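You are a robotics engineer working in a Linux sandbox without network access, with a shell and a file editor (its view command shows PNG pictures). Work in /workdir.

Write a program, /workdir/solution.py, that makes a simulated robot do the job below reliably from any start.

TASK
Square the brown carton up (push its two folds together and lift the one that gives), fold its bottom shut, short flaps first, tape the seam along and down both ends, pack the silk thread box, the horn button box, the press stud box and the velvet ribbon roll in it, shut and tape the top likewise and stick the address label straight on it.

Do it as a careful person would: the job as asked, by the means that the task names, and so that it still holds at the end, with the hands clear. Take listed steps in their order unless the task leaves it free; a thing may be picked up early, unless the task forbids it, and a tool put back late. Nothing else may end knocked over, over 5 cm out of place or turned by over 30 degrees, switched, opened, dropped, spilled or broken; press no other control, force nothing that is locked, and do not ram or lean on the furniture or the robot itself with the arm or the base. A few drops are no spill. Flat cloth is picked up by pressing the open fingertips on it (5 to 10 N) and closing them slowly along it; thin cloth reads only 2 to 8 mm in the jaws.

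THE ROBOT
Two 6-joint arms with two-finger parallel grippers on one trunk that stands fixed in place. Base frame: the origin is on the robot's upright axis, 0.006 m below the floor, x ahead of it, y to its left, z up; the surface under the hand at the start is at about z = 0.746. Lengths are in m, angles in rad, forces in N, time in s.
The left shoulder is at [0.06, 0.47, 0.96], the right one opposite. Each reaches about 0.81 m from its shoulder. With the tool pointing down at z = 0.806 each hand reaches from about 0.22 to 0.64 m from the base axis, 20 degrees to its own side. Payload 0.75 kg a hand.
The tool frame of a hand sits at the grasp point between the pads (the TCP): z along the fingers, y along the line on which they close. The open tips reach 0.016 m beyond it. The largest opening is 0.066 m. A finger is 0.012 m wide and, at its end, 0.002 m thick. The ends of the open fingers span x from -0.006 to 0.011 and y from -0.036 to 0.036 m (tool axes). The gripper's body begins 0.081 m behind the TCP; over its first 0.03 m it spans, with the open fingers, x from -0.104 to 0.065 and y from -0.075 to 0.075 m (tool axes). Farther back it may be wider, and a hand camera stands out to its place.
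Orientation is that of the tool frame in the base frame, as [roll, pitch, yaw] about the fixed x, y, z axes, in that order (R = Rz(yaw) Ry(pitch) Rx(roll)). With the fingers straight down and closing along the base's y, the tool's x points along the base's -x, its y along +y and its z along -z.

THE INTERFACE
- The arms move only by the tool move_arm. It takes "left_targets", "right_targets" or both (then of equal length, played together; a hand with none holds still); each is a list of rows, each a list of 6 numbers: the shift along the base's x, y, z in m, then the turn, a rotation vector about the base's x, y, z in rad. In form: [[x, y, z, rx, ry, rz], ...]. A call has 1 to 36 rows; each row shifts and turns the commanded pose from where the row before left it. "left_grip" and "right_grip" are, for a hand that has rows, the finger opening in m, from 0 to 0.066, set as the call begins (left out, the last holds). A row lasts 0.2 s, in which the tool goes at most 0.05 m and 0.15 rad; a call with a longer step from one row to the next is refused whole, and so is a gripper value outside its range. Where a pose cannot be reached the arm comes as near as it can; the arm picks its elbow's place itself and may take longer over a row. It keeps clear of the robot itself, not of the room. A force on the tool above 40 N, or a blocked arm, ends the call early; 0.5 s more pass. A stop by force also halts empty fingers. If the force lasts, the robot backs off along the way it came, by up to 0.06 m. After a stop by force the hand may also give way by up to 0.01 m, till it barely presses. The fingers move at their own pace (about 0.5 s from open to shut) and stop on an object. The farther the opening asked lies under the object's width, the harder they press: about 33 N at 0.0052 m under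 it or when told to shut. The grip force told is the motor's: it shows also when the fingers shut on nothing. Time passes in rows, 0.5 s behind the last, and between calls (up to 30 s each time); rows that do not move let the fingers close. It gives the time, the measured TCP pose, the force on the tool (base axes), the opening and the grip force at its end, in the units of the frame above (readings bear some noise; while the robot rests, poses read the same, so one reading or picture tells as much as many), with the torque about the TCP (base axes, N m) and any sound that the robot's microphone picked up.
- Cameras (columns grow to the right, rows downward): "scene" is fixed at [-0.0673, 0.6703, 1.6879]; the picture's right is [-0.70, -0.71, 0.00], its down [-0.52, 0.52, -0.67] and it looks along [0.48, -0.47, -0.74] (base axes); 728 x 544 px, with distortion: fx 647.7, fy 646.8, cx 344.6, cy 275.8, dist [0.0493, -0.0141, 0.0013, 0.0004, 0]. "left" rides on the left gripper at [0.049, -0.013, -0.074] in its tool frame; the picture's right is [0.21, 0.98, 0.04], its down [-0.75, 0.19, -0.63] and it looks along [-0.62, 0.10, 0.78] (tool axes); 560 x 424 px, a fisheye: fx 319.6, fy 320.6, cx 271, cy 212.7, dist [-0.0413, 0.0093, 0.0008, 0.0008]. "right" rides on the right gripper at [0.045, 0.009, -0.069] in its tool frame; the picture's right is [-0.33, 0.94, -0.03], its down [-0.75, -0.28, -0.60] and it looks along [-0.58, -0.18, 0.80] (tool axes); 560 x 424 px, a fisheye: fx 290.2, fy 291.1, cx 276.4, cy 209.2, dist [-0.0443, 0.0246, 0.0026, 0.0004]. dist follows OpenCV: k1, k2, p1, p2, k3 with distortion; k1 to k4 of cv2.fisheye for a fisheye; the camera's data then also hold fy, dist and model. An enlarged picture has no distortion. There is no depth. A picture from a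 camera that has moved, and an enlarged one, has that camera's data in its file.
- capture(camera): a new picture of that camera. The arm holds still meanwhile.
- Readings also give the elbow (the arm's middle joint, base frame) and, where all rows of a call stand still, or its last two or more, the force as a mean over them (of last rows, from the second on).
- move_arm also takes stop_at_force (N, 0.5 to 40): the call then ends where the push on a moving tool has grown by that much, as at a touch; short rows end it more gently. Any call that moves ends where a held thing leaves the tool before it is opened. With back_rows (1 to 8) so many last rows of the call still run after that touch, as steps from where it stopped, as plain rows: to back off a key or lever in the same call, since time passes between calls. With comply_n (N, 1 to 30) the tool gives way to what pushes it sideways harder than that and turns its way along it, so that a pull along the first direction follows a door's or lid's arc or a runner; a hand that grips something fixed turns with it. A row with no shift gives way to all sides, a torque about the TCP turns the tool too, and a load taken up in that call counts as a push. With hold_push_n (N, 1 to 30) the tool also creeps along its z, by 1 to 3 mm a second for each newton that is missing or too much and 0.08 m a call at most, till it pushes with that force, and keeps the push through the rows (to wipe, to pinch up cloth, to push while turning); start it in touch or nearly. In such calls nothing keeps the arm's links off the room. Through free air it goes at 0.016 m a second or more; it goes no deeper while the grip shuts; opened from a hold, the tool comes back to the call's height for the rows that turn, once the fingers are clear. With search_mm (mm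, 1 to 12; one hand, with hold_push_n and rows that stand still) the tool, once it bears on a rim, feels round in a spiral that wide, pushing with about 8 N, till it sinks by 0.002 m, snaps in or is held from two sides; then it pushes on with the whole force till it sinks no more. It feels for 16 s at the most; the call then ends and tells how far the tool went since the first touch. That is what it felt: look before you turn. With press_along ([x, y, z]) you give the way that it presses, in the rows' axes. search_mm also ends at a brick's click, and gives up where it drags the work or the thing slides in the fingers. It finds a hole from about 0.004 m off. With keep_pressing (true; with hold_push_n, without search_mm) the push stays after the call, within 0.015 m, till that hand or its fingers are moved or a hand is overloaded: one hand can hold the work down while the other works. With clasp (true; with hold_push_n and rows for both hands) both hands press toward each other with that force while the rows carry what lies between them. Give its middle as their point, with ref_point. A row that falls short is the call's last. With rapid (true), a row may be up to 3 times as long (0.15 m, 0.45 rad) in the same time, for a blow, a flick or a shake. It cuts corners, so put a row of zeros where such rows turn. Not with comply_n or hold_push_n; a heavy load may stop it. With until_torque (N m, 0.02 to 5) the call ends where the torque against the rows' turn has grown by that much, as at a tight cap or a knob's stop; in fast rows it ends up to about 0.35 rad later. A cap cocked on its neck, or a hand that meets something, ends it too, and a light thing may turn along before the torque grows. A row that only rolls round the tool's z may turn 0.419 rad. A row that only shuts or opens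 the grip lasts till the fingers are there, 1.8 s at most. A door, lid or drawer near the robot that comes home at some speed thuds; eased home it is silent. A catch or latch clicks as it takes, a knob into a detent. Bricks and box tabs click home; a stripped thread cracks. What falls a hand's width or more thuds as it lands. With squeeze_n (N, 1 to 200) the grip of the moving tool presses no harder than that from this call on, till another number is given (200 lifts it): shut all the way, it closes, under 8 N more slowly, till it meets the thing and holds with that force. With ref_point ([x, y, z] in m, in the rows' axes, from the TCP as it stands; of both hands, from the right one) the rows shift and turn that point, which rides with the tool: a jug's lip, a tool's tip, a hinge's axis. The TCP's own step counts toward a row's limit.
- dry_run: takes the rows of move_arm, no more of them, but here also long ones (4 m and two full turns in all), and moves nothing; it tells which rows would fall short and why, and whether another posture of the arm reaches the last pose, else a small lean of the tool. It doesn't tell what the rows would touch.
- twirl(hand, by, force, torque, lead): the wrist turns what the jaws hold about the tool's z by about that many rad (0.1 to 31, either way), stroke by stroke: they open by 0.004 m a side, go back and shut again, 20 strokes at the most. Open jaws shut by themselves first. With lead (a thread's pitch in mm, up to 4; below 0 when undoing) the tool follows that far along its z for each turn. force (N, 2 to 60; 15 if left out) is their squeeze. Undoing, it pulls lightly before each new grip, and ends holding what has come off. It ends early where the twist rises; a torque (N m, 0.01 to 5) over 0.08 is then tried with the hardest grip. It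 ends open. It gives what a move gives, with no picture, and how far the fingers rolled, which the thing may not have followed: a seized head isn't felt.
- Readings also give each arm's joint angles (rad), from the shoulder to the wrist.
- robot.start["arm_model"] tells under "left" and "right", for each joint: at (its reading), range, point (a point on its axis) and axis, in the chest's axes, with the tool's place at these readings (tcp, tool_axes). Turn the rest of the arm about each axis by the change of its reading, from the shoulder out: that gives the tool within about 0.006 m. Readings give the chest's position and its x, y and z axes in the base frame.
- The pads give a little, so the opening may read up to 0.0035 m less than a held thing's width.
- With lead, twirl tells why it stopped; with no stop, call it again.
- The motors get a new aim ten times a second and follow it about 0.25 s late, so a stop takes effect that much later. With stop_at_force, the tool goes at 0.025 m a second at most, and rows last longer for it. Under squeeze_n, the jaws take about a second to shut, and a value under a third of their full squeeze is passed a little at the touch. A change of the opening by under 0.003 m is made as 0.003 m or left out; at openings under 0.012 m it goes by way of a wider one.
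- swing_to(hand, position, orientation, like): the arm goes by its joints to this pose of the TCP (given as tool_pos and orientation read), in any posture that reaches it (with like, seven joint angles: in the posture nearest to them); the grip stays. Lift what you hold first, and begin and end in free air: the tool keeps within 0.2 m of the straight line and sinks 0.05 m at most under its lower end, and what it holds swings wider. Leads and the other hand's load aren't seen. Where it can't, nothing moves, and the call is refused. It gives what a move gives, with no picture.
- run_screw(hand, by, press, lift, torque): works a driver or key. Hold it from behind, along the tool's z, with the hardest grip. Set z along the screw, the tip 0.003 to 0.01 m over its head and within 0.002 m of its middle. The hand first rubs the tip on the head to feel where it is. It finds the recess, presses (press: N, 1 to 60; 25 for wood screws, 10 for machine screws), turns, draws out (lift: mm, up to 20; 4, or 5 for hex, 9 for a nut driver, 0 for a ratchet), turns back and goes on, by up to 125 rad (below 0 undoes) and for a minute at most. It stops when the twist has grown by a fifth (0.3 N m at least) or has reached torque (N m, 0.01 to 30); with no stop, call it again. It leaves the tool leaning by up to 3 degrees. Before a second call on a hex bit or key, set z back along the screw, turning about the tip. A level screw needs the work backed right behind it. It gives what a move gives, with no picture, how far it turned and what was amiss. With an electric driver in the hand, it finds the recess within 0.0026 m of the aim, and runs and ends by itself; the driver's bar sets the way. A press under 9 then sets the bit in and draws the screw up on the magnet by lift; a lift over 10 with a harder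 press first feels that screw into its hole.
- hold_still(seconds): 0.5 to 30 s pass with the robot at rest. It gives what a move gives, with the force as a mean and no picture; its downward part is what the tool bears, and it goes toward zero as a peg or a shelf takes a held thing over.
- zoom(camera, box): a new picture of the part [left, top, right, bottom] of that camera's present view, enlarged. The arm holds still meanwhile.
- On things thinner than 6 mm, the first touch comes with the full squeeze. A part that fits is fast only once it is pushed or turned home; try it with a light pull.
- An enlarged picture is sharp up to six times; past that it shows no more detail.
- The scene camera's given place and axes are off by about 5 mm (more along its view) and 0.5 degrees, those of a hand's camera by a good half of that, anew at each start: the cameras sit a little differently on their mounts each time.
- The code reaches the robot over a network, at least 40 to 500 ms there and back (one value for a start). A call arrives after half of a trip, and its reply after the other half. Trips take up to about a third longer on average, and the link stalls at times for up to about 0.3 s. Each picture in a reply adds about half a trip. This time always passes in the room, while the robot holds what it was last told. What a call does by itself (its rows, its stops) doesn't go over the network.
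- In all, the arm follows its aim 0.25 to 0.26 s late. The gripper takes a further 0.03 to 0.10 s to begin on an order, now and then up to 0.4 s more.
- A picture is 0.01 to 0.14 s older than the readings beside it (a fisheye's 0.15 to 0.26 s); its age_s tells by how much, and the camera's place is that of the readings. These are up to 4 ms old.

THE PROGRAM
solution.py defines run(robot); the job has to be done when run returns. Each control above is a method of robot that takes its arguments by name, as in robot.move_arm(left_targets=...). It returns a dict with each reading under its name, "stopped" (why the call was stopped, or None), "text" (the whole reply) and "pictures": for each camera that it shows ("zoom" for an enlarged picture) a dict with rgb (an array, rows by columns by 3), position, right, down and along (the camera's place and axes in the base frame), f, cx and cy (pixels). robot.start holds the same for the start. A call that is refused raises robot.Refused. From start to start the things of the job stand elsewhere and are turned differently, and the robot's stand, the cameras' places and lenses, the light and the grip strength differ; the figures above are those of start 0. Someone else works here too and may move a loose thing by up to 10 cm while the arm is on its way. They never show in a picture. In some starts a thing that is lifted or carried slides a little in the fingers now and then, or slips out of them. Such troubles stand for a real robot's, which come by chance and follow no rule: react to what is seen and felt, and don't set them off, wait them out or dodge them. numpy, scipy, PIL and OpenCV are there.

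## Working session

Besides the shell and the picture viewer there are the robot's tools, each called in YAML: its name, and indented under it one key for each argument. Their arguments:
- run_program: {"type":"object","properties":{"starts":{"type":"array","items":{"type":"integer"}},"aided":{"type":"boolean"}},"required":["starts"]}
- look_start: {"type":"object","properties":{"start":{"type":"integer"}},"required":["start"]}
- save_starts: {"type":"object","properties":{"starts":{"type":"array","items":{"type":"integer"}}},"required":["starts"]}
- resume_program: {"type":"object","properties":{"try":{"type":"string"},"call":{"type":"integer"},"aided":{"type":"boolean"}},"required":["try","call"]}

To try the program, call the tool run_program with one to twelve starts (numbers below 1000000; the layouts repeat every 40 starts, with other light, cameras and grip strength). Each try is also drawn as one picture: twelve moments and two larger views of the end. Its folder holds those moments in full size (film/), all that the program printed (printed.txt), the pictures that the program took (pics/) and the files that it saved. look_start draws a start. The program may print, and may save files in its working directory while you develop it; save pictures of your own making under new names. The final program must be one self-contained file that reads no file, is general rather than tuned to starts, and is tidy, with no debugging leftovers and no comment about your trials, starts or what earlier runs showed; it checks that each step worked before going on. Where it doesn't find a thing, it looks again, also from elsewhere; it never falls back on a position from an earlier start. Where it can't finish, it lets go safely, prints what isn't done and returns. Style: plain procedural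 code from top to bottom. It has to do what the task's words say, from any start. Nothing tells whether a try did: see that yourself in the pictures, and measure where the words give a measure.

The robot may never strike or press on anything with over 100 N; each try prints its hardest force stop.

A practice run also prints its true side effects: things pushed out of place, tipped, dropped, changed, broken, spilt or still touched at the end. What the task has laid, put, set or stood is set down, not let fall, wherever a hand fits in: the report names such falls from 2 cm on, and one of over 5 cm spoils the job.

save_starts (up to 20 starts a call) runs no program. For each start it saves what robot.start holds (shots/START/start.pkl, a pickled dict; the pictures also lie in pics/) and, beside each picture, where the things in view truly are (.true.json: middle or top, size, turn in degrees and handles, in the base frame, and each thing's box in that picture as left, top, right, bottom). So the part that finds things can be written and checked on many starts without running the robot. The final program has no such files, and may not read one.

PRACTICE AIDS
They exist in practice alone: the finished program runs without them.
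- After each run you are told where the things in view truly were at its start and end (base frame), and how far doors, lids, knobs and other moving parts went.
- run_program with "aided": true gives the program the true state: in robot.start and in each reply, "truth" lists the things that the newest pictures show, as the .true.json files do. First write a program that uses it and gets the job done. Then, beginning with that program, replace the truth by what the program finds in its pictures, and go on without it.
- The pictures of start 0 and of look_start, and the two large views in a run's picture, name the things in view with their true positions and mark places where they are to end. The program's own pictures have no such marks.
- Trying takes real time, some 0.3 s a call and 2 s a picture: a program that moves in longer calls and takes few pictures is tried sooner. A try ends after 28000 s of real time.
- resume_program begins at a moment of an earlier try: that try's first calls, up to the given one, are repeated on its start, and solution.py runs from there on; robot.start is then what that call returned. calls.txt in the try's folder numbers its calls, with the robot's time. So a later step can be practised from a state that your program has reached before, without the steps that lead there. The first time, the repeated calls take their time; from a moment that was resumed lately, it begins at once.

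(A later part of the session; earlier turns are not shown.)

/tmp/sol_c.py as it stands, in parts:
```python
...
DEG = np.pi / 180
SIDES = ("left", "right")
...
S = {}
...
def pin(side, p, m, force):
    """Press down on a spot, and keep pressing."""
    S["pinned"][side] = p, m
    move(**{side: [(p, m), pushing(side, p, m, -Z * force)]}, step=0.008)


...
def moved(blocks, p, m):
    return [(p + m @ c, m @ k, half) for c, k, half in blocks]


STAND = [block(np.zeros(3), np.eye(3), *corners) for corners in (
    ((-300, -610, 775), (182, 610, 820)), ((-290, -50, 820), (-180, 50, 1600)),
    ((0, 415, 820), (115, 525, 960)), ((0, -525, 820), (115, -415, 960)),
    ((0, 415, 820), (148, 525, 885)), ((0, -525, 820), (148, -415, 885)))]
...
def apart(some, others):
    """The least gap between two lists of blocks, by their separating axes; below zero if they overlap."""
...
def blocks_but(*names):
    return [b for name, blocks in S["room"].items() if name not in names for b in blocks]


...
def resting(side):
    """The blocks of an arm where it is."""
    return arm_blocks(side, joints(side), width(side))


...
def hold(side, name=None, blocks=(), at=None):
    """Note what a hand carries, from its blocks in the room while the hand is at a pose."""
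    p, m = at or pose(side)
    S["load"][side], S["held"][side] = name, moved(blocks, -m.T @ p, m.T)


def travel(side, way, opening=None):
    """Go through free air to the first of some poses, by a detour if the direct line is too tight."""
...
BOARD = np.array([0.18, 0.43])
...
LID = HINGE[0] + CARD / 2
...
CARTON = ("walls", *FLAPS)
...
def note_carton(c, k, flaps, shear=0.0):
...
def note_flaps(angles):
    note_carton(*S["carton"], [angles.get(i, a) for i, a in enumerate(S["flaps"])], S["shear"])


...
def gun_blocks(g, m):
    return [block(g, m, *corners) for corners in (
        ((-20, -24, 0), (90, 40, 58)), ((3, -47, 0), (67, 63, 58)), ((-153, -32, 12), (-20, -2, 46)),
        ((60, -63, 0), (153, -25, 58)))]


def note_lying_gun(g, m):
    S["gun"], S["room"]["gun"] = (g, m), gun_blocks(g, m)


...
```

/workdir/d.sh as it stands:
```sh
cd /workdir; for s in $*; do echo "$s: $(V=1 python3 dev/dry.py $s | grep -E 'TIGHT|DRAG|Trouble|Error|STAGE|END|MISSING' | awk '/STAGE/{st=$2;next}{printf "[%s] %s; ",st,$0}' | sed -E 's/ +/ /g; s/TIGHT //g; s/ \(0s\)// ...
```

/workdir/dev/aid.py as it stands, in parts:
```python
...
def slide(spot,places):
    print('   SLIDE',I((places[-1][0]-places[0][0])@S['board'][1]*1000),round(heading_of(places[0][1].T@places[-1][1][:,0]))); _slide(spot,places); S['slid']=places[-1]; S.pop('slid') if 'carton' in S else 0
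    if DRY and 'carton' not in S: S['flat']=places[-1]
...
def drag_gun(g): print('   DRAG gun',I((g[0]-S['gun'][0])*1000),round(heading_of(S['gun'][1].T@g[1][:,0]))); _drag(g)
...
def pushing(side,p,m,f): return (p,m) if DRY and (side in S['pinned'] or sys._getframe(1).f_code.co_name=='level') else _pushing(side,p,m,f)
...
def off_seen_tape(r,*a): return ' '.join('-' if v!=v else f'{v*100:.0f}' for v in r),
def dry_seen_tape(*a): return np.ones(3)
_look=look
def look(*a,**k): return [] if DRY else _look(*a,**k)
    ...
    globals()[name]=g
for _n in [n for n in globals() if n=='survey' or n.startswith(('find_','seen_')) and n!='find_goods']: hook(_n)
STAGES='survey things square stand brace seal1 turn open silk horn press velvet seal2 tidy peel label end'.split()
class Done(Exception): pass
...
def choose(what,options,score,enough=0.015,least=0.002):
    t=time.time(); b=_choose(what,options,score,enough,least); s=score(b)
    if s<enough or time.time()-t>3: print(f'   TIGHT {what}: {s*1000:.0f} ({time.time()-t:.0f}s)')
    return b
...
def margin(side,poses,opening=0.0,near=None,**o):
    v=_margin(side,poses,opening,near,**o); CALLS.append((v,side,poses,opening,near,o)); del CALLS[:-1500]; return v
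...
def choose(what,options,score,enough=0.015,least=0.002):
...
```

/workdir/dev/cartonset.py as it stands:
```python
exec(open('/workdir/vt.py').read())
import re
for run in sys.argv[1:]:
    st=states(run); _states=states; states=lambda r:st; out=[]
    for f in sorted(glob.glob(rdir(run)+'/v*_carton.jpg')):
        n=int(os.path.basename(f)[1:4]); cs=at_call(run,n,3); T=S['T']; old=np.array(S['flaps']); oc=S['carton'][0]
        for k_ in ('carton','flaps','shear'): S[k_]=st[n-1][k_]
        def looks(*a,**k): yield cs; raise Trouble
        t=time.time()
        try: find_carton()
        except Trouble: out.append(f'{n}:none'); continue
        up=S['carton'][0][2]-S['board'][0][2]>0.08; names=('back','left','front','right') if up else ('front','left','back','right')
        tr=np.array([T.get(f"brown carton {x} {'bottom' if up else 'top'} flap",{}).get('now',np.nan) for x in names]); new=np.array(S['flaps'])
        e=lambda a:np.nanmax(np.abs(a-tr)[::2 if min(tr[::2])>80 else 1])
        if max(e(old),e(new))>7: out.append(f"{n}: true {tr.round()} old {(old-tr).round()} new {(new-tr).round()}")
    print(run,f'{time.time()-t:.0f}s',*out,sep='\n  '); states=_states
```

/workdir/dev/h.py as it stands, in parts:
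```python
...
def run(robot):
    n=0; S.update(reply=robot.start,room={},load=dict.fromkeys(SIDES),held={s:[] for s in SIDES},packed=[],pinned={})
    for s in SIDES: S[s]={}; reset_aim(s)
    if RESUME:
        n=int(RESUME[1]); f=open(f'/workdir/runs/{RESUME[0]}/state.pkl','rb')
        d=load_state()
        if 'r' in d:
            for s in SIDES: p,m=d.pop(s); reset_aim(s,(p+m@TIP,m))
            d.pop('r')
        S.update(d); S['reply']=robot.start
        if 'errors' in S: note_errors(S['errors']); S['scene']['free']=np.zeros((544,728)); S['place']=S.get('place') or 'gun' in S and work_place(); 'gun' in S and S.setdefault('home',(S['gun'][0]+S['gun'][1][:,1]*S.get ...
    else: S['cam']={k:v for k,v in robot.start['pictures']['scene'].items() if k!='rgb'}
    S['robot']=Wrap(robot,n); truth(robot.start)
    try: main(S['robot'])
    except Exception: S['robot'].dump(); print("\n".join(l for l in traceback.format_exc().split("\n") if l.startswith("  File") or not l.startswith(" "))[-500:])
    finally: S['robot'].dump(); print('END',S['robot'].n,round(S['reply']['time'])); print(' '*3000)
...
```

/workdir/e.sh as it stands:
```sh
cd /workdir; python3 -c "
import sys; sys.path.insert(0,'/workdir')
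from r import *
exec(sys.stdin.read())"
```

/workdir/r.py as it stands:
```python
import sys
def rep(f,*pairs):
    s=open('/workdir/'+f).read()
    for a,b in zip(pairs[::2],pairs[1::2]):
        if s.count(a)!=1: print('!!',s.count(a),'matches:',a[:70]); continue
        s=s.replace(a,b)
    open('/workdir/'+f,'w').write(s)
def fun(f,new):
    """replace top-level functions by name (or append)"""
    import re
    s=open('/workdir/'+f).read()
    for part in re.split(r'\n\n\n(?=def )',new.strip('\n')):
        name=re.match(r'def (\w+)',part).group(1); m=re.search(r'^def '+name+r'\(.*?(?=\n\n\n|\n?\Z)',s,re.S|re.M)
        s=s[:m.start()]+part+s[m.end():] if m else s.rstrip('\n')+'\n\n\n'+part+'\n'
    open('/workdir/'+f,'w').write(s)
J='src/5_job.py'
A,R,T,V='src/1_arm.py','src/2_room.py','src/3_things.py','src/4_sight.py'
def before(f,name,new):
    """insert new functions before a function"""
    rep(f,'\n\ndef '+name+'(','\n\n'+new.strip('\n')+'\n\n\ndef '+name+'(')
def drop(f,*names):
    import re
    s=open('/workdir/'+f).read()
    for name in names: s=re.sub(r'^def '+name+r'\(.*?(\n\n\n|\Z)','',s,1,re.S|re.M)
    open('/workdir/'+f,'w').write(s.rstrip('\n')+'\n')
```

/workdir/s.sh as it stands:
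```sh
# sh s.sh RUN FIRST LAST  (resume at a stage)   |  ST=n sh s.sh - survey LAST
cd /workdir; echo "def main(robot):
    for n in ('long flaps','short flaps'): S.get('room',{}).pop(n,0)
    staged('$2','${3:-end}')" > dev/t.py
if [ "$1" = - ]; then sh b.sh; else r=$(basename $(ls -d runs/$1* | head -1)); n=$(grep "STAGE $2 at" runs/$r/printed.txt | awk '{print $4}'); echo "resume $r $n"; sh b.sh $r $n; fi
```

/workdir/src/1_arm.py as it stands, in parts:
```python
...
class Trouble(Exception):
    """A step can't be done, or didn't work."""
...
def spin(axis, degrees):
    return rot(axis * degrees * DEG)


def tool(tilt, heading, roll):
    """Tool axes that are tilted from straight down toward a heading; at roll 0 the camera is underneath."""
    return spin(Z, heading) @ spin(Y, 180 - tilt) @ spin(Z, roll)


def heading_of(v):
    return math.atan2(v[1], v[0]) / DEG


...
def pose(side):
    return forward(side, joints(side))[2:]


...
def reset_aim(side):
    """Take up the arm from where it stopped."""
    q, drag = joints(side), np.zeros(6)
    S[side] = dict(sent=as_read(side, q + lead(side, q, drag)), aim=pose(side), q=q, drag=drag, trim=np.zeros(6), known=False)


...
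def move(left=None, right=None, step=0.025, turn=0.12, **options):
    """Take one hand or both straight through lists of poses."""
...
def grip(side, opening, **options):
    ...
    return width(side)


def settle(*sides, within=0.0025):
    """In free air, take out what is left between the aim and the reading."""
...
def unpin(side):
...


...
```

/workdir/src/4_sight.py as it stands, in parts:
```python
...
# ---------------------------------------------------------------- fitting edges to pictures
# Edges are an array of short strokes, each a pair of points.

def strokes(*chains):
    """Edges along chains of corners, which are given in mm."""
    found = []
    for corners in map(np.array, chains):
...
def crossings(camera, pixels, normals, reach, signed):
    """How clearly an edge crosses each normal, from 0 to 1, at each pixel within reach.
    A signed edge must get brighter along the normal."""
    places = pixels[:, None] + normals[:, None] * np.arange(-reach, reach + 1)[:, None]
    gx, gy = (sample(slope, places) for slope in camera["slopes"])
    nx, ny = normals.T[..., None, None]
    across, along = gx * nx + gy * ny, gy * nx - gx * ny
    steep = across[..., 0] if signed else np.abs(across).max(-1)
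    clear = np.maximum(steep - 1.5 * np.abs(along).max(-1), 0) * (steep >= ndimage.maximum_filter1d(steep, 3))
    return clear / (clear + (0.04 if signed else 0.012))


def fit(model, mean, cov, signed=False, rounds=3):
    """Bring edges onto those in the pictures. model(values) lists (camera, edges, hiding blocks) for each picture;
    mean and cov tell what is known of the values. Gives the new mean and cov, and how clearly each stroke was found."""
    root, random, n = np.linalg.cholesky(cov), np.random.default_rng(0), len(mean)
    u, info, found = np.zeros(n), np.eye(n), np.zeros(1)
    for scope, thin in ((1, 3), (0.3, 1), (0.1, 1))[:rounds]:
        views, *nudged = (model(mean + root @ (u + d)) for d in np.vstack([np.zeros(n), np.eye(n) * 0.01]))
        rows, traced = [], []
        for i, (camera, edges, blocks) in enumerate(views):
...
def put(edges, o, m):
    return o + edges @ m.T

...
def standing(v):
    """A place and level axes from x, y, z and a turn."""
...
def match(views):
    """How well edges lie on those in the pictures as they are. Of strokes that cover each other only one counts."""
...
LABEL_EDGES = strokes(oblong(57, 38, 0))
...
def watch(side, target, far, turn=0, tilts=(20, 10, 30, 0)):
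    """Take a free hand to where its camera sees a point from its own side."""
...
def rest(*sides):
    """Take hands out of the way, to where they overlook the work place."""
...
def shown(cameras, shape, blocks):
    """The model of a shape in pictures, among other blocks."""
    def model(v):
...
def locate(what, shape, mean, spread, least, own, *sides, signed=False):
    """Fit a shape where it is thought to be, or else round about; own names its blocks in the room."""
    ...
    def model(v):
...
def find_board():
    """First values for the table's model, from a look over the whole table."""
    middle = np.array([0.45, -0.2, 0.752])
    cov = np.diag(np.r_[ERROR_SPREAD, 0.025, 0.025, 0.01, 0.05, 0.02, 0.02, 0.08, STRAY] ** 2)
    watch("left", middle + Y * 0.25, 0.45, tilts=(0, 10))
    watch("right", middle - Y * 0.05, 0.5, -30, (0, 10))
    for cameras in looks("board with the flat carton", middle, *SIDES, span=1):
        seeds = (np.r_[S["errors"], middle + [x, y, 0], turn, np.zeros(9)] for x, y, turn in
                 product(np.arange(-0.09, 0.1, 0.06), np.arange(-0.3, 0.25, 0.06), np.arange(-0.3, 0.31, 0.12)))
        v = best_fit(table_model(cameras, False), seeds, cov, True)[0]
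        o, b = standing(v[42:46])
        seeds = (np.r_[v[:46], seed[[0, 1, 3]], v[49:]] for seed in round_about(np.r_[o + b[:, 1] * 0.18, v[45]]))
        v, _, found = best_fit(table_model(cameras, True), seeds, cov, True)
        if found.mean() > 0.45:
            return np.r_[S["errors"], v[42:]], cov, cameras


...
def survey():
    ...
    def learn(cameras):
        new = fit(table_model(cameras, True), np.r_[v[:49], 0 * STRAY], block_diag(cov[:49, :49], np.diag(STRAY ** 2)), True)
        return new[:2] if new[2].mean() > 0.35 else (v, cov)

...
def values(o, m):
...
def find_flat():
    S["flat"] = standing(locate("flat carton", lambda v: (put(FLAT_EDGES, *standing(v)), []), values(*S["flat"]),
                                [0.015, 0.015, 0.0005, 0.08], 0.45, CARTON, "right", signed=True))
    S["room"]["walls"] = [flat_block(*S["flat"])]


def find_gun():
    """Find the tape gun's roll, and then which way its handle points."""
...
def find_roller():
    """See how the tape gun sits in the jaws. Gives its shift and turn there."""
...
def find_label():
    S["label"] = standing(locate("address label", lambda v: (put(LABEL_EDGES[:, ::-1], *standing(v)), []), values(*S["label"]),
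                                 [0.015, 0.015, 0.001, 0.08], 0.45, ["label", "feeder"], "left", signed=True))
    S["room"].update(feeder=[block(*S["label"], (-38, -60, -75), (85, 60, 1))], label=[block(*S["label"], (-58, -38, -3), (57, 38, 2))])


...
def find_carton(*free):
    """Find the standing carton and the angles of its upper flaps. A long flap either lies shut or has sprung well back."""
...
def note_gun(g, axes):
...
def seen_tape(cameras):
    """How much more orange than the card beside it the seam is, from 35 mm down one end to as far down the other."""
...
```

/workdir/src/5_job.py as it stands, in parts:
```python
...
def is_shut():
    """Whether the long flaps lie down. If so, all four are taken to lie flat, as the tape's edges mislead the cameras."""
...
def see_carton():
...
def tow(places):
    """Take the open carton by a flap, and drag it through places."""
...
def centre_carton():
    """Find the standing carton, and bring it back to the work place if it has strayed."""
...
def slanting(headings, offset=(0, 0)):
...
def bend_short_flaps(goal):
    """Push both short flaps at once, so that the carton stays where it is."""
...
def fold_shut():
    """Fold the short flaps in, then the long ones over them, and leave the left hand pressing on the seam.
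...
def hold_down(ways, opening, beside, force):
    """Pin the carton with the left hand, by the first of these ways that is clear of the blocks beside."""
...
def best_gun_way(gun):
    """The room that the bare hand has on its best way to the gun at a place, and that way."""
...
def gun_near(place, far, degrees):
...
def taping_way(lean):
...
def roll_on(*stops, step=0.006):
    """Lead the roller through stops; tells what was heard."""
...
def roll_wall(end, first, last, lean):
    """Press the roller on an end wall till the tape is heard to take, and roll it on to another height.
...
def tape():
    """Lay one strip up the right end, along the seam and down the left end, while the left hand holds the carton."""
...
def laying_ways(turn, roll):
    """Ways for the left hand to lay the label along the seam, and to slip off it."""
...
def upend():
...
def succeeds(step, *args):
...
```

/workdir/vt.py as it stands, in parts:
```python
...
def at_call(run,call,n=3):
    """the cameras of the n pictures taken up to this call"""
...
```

```bash
cd /workdir && sh e.sh <<'EOF'
rep(V,'''                most = 62 if i % 2 else 94
                v[i] = max([min(v[i], most), *range(-78, most, 2), 90],
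                           key=lambda angle: match(model(np.r_[v[:i], angle, v[i + 1:]])) - 0.05 * abs(angle - mean[i]))
''','''                v[i] = max([v[i], *range(-78, 95, 2)], key=lambda angle: match(model(np.r_[v[:i], angle, v[i + 1:]]))
                           - (0.4 if mean[i] > 80 else 0.05) * min(abs(angle - mean[i]), 40))
''',''' A long flap either lies shut or has sprung well back.''','''''','''        if found.mean() > 0.45:
            note_gun(''','''        if found.mean() > 0.55:
            note_gun(''','''6 if bottom_open else 1, 10, 10, 10, 10])''','''6 if bottom_open else 1, *(1 if angle > 85 else 10 for angle in S["flaps"])])''')
rep(V,'''            v, _, found = fit(model, v, np.diag(spread / 3) ** 2)''','''            v, _, found = fit(model, v, np.diag(np.r_[spread[:5] / 3, 2, 2, 2, 2]) ** 2)''')
EOF
(python3 dev/cartonset.py 097_start0 097_start12 096_start12 > /tmp/o1 2>&1 &  python3 dev/cartonset.py 097_start3 097_start13 096_start13 > /tmp/o2 2>&1; wait); cat /tmp/o1 /tmp/o2 | sed 's/\. */ /g; s/ \+/ /g'
```

```text
097_start0
 4s
 234: true [ 1 28 -0 -0 ] old [7 0 0 1 ] new [0 0 0 1 ]
 280: true [90 90 53 90 ] old [-13 1 -4 -0 ] new [-25 1 37 1 ]
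 291: true [52 87 53 87 ] old [12 -2 -4 2 ] new [-0 1 -4 2 ]
 308: true [52 87 53 87 ] old [12 -3 -3 2 ] new [ 0 8 -3 1 ]
 318: true [52 87 53 87 ] old [12 -4 -3 2 ] new [-0 8 -4 1 ]
097_start12
 5s
 244: true [90 90 53 90 ] old [-9 -5 -3 -1 ] new [-2 0 -1 1 ]
 413: true [90 90 90 90 ] old [-13 -0 -18 0 ] new [-12 1 -18 0 ]
 429: true [90 90 90 90 ] old [-0 0 -0 0 ] new [ -4 0 -18 0 ]
 737: true [90 90 90 90 ] old [-15 2 -21 1 ] new [-15 3 -4 0 ]
 774: true [90 90 90 90 ] old [-0 0 -0 0 ] new [ -2 2 -21 1 ]
 806: true [90 90 90 90 ] old [ 2 3 2 -8 ] new [-16 3 -4 1 ]
096_start12
 4s
 323: true [90 90 90 90 ] old [ -8 -132 -19 -7 ] new [-12 1 -2 0 ]
 339: true [90 90 90 90 ] old [-0 0 -0 0 ] new [ -5 -127 -19 -0 ]
 363: true [90 90 90 90 ] old [-0 0 -0 0 ] new [-12 3 -2 1 ]
 371: true [90 90 90 90 ] old [-0 0 -0 0 ] new [-13 1 -4 0 ]
097_start3
 4s
 310: true [90 90 90 90 ] old [-0 0 -0 0 ] new [-13 1 -18 -1 ]
 320: true [90 90 90 90 ] old [-0 0 -0 0 ] new [-13 -0 -6 -2 ]
 336: true [90 90 90 90 ] old [-0 0 -0 0 ] new [-12 3 -4 -2 ]
 346: true [90 90 90 90 ] old [-0 0 -0 0 ] new [-14 0 -6 -2 ]
 357: true [90 90 90 90 ] old [-0 0 -0 0 ] new [-13 2 -3 -1 ]
 367: true [90 90 90 90 ] old [-0 0 -0 0 ] new [-14 0 -6 -2 ]
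097_start13
 4s
 407: true [90 90 90 90 ] old [-13 -1 -15 -1 ] new [-13 1 -5 -1 ]
 423: true [90 90 90 90 ] old [-0 0 -0 0 ] new [-13 -0 -15 -1 ]
 704: true [90 90 90 90 ] old [-15 1 -17 1 ] new [-14 2 -17 1 ]
 725: true [90 90 90 90 ] old [-0 0 -0 0 ] new [-14 1 -17 2 ]
 733: true [90 90 90 90 ] old [-0 0 -0 0 ] new [-16 2 -5 1 ]
096_start13
 4s
 331: true [90 90 90 90 ] old [-13 -1 -14 -6 ] new [-13 -1 -3 1 ]
 347: true [90 90 90 90 ] old [-0 0 -0 0 ] new [-13 -1 -14 1 ]
 682: true [90 90 90 90 ] old [-16 1 -6 0 ] new [-16 2 -6 1 ]
 698: true [90 90 90 90 ] old [-0 0 -0 0 ] new [-16 2 -15 0 ]
 728: true [90 90 90 90 ] old [-0 0 -0 0 ] new [-16 2 -15 3 ]
 762: true [90 90 90 90 ] old [-0 0 -0 0 ] new [-16 2 -15 4 ]
 796: true [90 90 90 90 ] old [-0 0 -0 0 ] new [-16 2 -15 3 ]
```

```bash
cd /workdir && sh e.sh <<'EOF'
rep(V,'''            for i in range(5, 9):
''','''            for i in () if S["taped"] else (7, 5, 6, 8):
''')
rep(A,'''            for s in SIDES if S["reply"]["stopped"] else routes:
                reset_aim(s)
''','''            for s in SIDES if S["reply"]["stopped"] else routes:
                if s in routes or s not in S["pinned"] or S["reply"][s + "_contact_force"][2] < 15:
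                    reset_aim(s)
''')
rep(R,'''        stops = [start, *vias, end]
''','''        stops = [start]
        for q in (*vias, end):
            if q[4] * stops[-1][4] < 0:
                straight = q + (stops[-1] - q) * q[4] / (q[4] - stops[-1][4])
                stops += [straight + np.eye(6)[4] * math.copysign(0.2, bend) for bend in (-q[4], q[4])]
            stops.append(q)
''','''    # A swing leads through a straight wrist more surely than rows do.
''','''    # The wrist passes through straight by its bend alone; a swing does that more surely than rows.
''')
rep(J,'''        if is_shut():
            slide(c + Z * LID, places)
        else:
            tow(places)
''','''        if is_shut():
            slide(c + Z * LID, places)
        elif min(S["flaps"]) < 40:
            tow(places)
        else:
            return
''','''            apart([b for place in both[1][2:] for b in gun_blocks(*place)], STAND + blocks_but("board", "gun"))), 0.008)[0]
''','''            min(map(gun_room, both[1][2:])) - min(0, gun_room(S["gun"]) - 0.004)), 0.008)[0]
''','''min(best_gun_way(place)[0], apart(gun_blocks(*place), blocks_but("board", "gun")))''','''min(best_gun_way(place)[0], gun_room(place))''',
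'''    travel("right", taping_way(-45))
    find_roller()
''','''''','''    roll_on((end + 25, 50, lean), (0, 70, -10), (-end, 70, 0), step=0.02)
''','''    S["taped"] = True
    roll_on((end + 25, 50, lean), (0, 70, -10), (-end, 70, 0), step=0.02)
''','''    note_carton(np.r_[S["place"][0][:2], S["board"][0][2] + LID], S["place"][1], [0, 0, 0, 10])
''','''    note_carton(np.r_[S["place"][0][:2], S["board"][0][2] + LID], S["place"][1], [0, 0, 0, 10])
    S["taped"] = False
''','''packed=[], pinned={})''','''packed=[], pinned={}, taped=False)''',
'''("shutting and taping the bottom", seal, 0.07), ''','''("shutting and taping the bottom", seal, 0.07), ("putting the tape gun aside", tidy_gun, 0.07),
         ''','''("putting the tape gun in its place", tidy_gun)''','''("putting the tape gun in its place", tidy_gun, 0.0)''',
'''                      lambda raising: margin("right", raising[6:], 0.022, beside=resting("left"))), step=0.012)
''','''                      lambda raising: margin("right", raising[6:], 0.022, beside=resting("left"))), step=0.012)
    travel("right", taping_way(-45))
    slip = find_roller()
    if np.linalg.norm(slip[:3]) > 0.007 or np.linalg.norm(slip[3:]) > 9 * DEG:
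        raise Trouble("the tape gun has slid in the jaws")
''','''    """Take the tape gun by its handle, after dragging it to where the hand has room for that."""''',
'''    """Take the tape gun by its handle, after dragging it to where the hand has room for that, and bring it to the carton."""''',
'''slanting((70, 45, 90, 20), (0, 0.045))''','''slanting((70, 45, 90, 20), (0, 0.033))''')
before(J,'gun_place','''
def gun_room(place):
    return apart(gun_blocks(*place), STAND + blocks_but("board", "gun"))
''')
fun(J,'''
def hold_seam():
    """Bring the far flap down beside the near one, and pin both with the open left hand."""
    c, k = S["carton"]
    hold_down(([(c + k @ [x, y - 0.0006 * abs(turn), LID + z], k @ tool(tilt, -90 + turn, roll))
                for x, z in ((0.032, 0.08), (0.028, 0.045), (0.008, 0.025), (0, 0))]
               for y, turn, tilt, roll in product((0.078, 0.085), (0, 12, -12, 24, -24), (35, 45, 55, 25), (0, 180))),
              0.066, resting("right"), 16)


def put_gun_back(aside):
    """Lay the gun down about this far to the right of its first place. If it hangs lower than it should, it is let go sooner."""
    place = gun_place(aside)
    way = best_gun_way(place)[1]
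    travel("right", way)
    with suppress(Trouble):
        find_roller()
    lowest = min(c[2] - np.abs(k[2]) @ half for c, k, half in moved(S["held"]["right"], *way[-1]))
    way = [(p + Z * np.clip(place[0][2] - lowest - 0.007, 0, 0.025), m) for p, m in way]
    move(right=way[1:4])
    settle("right")
    move(right=way[4:], step=0.006)
    grip("right", 0.05)
    hold("right")
    note_lying_gun(*place)
    move(right=way[3::-1])


def gun_place(aside):
    """The nearest place where the gun lies free and can be taken, from one this far to the right of its first."""
    shifts = sorted(product(np.arange(-0.03, 0.1, 0.015), np.arange(-0.075, 0.05, 0.015), (0, 0.01, 0.02)), key=np.linalg.norm)
    (o, b), (g, k) = S["board"], S["home"]
    places = ((g + k @ [x, y - aside, 0], k @ spin(Z, 800 * turn)) for x, y, turn in shifts)
    return choose("lay the tape gun down", (place for place in places if np.all(np.abs((place[0] - o) @ b)[:2] < BOARD - 0.02)),
                  lambda place: min(best_gun_way(place)[0], gun_room(place)), 0.008)


def seal(aside):
    """Fold the upper flaps shut and tape them."""
    if not S["taped"]:
        shut_flaps()
        if not attempt(take_gun, hands=["right"]):
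            raise Trouble("the tape gun can't be taken")
        tape()
        put_gun_back(aside)
    see_carton()
    found = np.nan
    for turn in (0, 60, 80):
        watch("right", S["carton"][0], 0.38, turn)
        found = np.fmax(found, seen_tape(look(*SIDES, at=S["carton"][0])))
        if not np.isnan(found).any():
            break
    if np.nanmin(found) < 0.1:
        S["taped"] = False
        raise Trouble("the tape has a gap")


def tidy_gun(aside):
    """See that the gun lies about this far to the right of its first place."""
    goal = gun_place(aside) if aside else S["home"]
    watch("right", S["gun"][0], 0.33)
    find_gun()
    if not gun_near(goal, 0.03, 18):
        drag_gun(goal)
    if not gun_near(goal, 0.03, 18):
        raise Trouble("the tape gun is out of its place")


def attempt(step, *args, hands=SIDES[::-1]):
    """Try a step a few times; after each failure the hands put down what they hold."""
    for _ in range(4):
        if succeeds(step, *args):
            return True
        if not all([any(succeeds(free_hand, side) for _ in range(4)) for side in hands]):
            break
    return False
''')
before(J,'seal','''
def shut_flaps():
    """Fold the upper flaps shut, and see that the left hand has a finger well on each of the long ones."""
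    centre_carton()
    if is_shut():
        hold_seam()
    else:
        if min(S["flaps"][1::2]) < 45 and S["flaps"][0] < 25:
            bend_short_flaps(105)
            centre_carton()
            if min(S["flaps"][1::2]) < 35:
                raise Trouble("the short flaps don't stay in")
        fold_shut()
    rest("right")
    find_carton("right")
    (c, k), (p, m) = S["carton"], pose("left")
    tips = np.abs((p - c + np.outer([-0.034, 0.034], m[:, 1])) @ k)
    if tips[:, 0].min() < 0.012 or np.any(tips[:, 1:] > [0.099, LID + 0.012]) or not is_shut():
        raise Trouble("the flaps aren't held flat")
''')
rep(J,'drag_gun(gun_place(*S["home"]))','drag_gun(gun_place(0.0))','''    roll_wall(-end, -36, -8, 0)
''','''    pin("left", *S["pinned"]["left"], 16)
    roll_wall(-end, -36, -8, 0)
''','''def upend():
    centre_carton()
    note_flaps(dict.fromkeys(range(4), 90))
''','''def upend():
    centre_carton()
''','''    centre_carton()
    note_flaps(dict.fromkeys(range(4), 90))
    watch("left", S["label"][0], 0.3)''','''    centre_carton()
    watch("left", S["label"][0], 0.3)''')
rep(V,'''standing(v)[1], v[5:], v[4])''','''standing(v)[1], [90] * 4 if S["taped"] else v[5:], v[4])''')
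rep(A,'''    S["pinned"][side] = p, m
    move(**{side: [(p, m), pushing(side, p, m, -Z * force)]}, step=0.008)''','''    way = [] if side in S["pinned"] else [(p, m)]
    S["pinned"][side] = p, m
    move(**{side: way + [pushing(side, p, m, -Z * force)]}, step=0.008)''')
EOF
sed -i "s/packed=\[\],pinned={})/packed=[],pinned={},taped=False)/" dev/h.py; sed -i "s/seal1 turn open/seal1 aside turn open/; s/^def dry_seen_tape/def dry_find_roller(): return np.zeros(6)\ndef dry_seen_tape/" dev/aid.py; grep -n "pinned" dev/dry.py; ST=12 sh s.sh - survey end | tr '\n' ';' | sed 's/  */ /g'; for s in 0 3 13; do sh d.sh $s | grep -E 'hold the|push the near|Trouble|END' | tr '\n' ';'; echo; done
```

```text
END 390 1088;0: [seal1] push the left flap: 8 (1s); [seal1] push the right flap: 15 (1s); [seal1] hold the carton down: 15; [open] open the long flaps: 6 (2s); [silk] pack the silk thread box: 6; [horn] pack the horn button box: 4; [press] pack the press stud box: 6; [velvet] pack the velvet ribbon roll: 2; [seal2] push the left flap: 12 (1s); [seal2] hold the carton down: 15; [end] END 415 1143; ;
3: [square] reach the left fold: 8; [stand] stand the carton up: 12; [seal1] push the left flap: 8 (1s); [seal1] push the right flap: 15 (1s); [silk] pack the silk thread box: 5; [horn] pack the horn button box: 5; [press] pack the press stud box: 4; [velvet] pack the velvet ribbon roll: 3; [seal2] push the left flap: 12 (1s); [seal2] hold the carton down: 15; [end] END 392 1097; ;
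13: [square] reach the left fold: 9; [seal1] push the left flap: 7 (1s); [seal1] push the right flap: 15 (1s); [open] open the long flaps: 4 (1s); [silk] pack the silk thread box: 7; [horn] pack the horn button box: 5; [press] pack the press stud box: 6; [velvet] pack the velvet ribbon roll: 3; [seal2] push the left flap: 12 (2s); [peel] take the label: 14; [end] END 373 1063; ;
```

```bash
cd /workdir && sh e.sh <<'EOF'
rep(J,'''    S["room"]["label"], S["label grip"] = [], option[1:]
''','''    if label_at(*S["label"], ["right"], ("label", "feeder")) is not None:
        raise Trouble("the label has stayed on its feeder")
    S["room"]["label"], S["label grip"] = [], option[1:]
''')
fun(J,'''
def stick_label():
    """Lay the label along the seam with the left hand, and press it on with the right."""
    c, k = S["carton"]

    def dab(y, m):
        return [(c + k @ [0, y, LID + z], m) for z in (0.04, -0.01, 0.04)]

    if S["load"]["left"]:
        way = choose("lay the label on", laying_ways(*S["label grip"]), laying_margin)
        travel("left", way)
        settle("left")
        move(left=way[1:3], step=0.006)
        hold("left", "label")
    m = choose("press the label on", (k @ tool(*v) for v in product((20, 30, 10), (90, 60, 120, 30), (0, 180, 90, -90))),
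               lambda m: margin("right", dab(-0.01, m)[:2], touch=CARTON, beside=resting("left")))
    travel("right", dab(-0.01, m), 0.0)
    if S["load"]["left"]:
        pin("right", c + k @ [0, -0.01, LID], m, 8)
        grip("left", 0.012)
        hold("left")
        move(left=way[3:], step=0.005)
        unpin("right")
    rest("left")
    for y in (0.015, 0.04, 0.06, -0.035):
        move(right=dab(y, m), step=0.01)
    see_carton()
    c, k = S["carton"]
    turn = label_at(c + k @ [0, 0.012, LID], k @ spin(Z, 90), SIDES, CARTON)
    if turn is None or abs(turn) > 10:
        raise Trouble("the label doesn't lie straight on the carton")
''')
before(V,'find_label','''
def label_shape(v):
    return put(LABEL_EDGES[:, ::-1], *standing(v)), []


def label_at(o, m, sides, under):
    """By how many degrees the label is turned from these axes, if it is seen at about this place."""
    model = shown(look(*sides, at=o), label_shape, blocks_but("leaflet", "board", *under))
    v, _, found = fit(model, values(o, m), np.diag([0.012, 0.012, 0.001, 0.1]) ** 2, True)
    return heading_of(standing(v)[1][:, 0] @ m) if found.mean() > 0.4 and len(found) > 20 else None
''')
rep(V,'''locate("address label", lambda v: (put(LABEL_EDGES[:, ::-1], *standing(v)), []), values''','''locate("address label", label_shape, values''')
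EOF
cat > /tmp/a.py <<'EOF'
exec(open('/workdir/vt.py').read())
_f=fit
def fit(*a): r=_f(*a); print(' q',r[2].mean().round(2),len(r[2]),((r[0]-a[1])*1000).round(),end=' '); return r
for run,n in (('097_start12',806),('097_start13',780),('097_start12',774),('097_start13',733)):
    cs=at_call(run,n,3)
    def look(*a,**k): return [c for c in cs if c['name'] in (*a,'scene')]
    c,k=S['carton']; print(run,n,label_at(c + k @ [0, 0.012, LID], k @ spin(Z, 90), SIDES, CARTON)); print(label_at(*S["label"], ["right"], ("label", "feeder")));print(label_at(*S["label"], SIDES, ("label", "feeder")))
EOF
python3 /tmp/a.py
```

```text
 q 0.29 156 [-5.  6.  1.  1.] 097_start12 806 None
 q 0.13 98 [ -7. -18.  -0.  -1.] None
 q 0.23 156 [ 20. -23.  -1.   4.] None
 q 0.56 162 [-5.  8.  1. 13.] 097_start13 780 0.7247753830623366
 q 0.3 93 [ 17. -24.  -0.  -5.] None
 q 0.27 147 [ 17. -24.  -1.  -6.] None
 q 0.25 162 [-33. -22.   0.   0.] 097_start12 774 None
 q 0.7 93 [-0. -0. -0.  2.] 0.11573261160881723
 q 0.67 147 [-0.  0.  0.  4.] 0.20812675815744383
 q 0.22 162 [-30. -26.   0.   1.] 097_start13 733 None
 q 0.69 108 [ 0.  1.  1. -2.] -0.12364958063998235
 q 0.66 162 [ 0.  1.  1. -3.] -0.15754920842046605
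```

```bash
cd /workdir && python3 - <<'EOF'
import re
f='src/4_sight.py'; s=open(f).read()
s=s.replace('''    A signed edge must get brighter along the normal."""''','''    If a colour channel is named as rising, it must get brighter along the normal."""''')
s=s.replace("steep = across[..., 0] if signed else np.abs(across).max(-1)","steep = np.abs(across).max(-1) if rising is None else across[..., rising]")
s=s.replace('"left", signed=True)','"left", rising=BLUE)').replace('signed=True','rising=RED').replace('signed=False','rising=None').replace('signed','rising')
s=s.replace('0.001, 0.1]) ** 2, True)','0.001, 0.1]) ** 2, BLUE)').replace('cov, True)','cov, RED)').replace('STRAY ** 2)), True)','STRAY ** 2)), RED)')
s=s.replace('''# Edges are an array of short strokes, each a pair of points.
''','''# Edges are an array of short strokes, each a pair of points.

RED, BLUE = 0, 2

''')
open(f,'w').write(s)
EOF
grep -n 'True' src/4_sight.py | cut -c1-150; python3 /tmp/a.py
```

```text
119:    return pixels, (ahead - pixels)[:, ::-1] * [-1, 1] / np.linalg.norm(ahead - pixels, axis=1, keepdims=True)
328:        v, _, found = best_fit(table_model(cameras, True), seeds, cov, RED)
358:        new = fit(table_model(cameras, True), np.r_[v[:49], 0 * STRAY], block_diag(cov[:49, :49], np.diag(STRAY ** 2)), RED)
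509:        return tube_shape(*lying(v), v[5:], True)
 q 0.67 156 [-5.  6.  1.  0.] 097_start12 806 0.01581221324861088
 q 0.12 98 [ -7. -17.  -0.   6.] None
 q 0.25 155 [ 20. -23.  -1.  12.] None
 q 0.69 162 [-5.  8.  2. 13.] 097_start13 780 0.7472828963364591
 q 0.36 93 [ 17. -24.  -1.  -5.] None
 q 0.28 147 [ 17. -25.  -1.  -6.] None
 q 0.24 162 [-30. -26.   0.   2.] 097_start12 774 None
 q 0.69 94 [-0.  0.  0.  2.] 0.1100701598103329
 q 0.67 147 [-0.  0.  0.  3.] 0.15995579459020814
 q 0.2 162 [-30. -27.   0.  -3.] 097_start13 733 None
 q 0.7 108 [ 0.  1.  1. -3.] -0.17186526822103151
 q 0.65 162 [ 0.  1.  1. -3.] -0.19753689481044565
```

```bash
cd /workdir && sed -i 's/if found.mean() > 0.4 and len(found) > 20/if found.mean() > 0.48 and len(found) > 20/' src/4_sight.py && sed -i "s/n=='survey' or/n in('survey','label_at') or/; s/^def dry_seen_tape/def dry_label_at(o,m,s,u): return 0 if u==CARTON else None\ndef off_label_at(r,*a): return 'label',r\ndef dry_seen_tape/" dev/aid.py && ST=12 sh s.sh - survey end | tail -2; cat b.sh
```

```text
END 390 1088
cd /workdir; (echo "RESUME='$1 $2'.split(); DRY=False"; cat src/*.py dev/h.py dev/aid.py dev/t.py) > solution.py; python3 dev/dry.py $ST
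```

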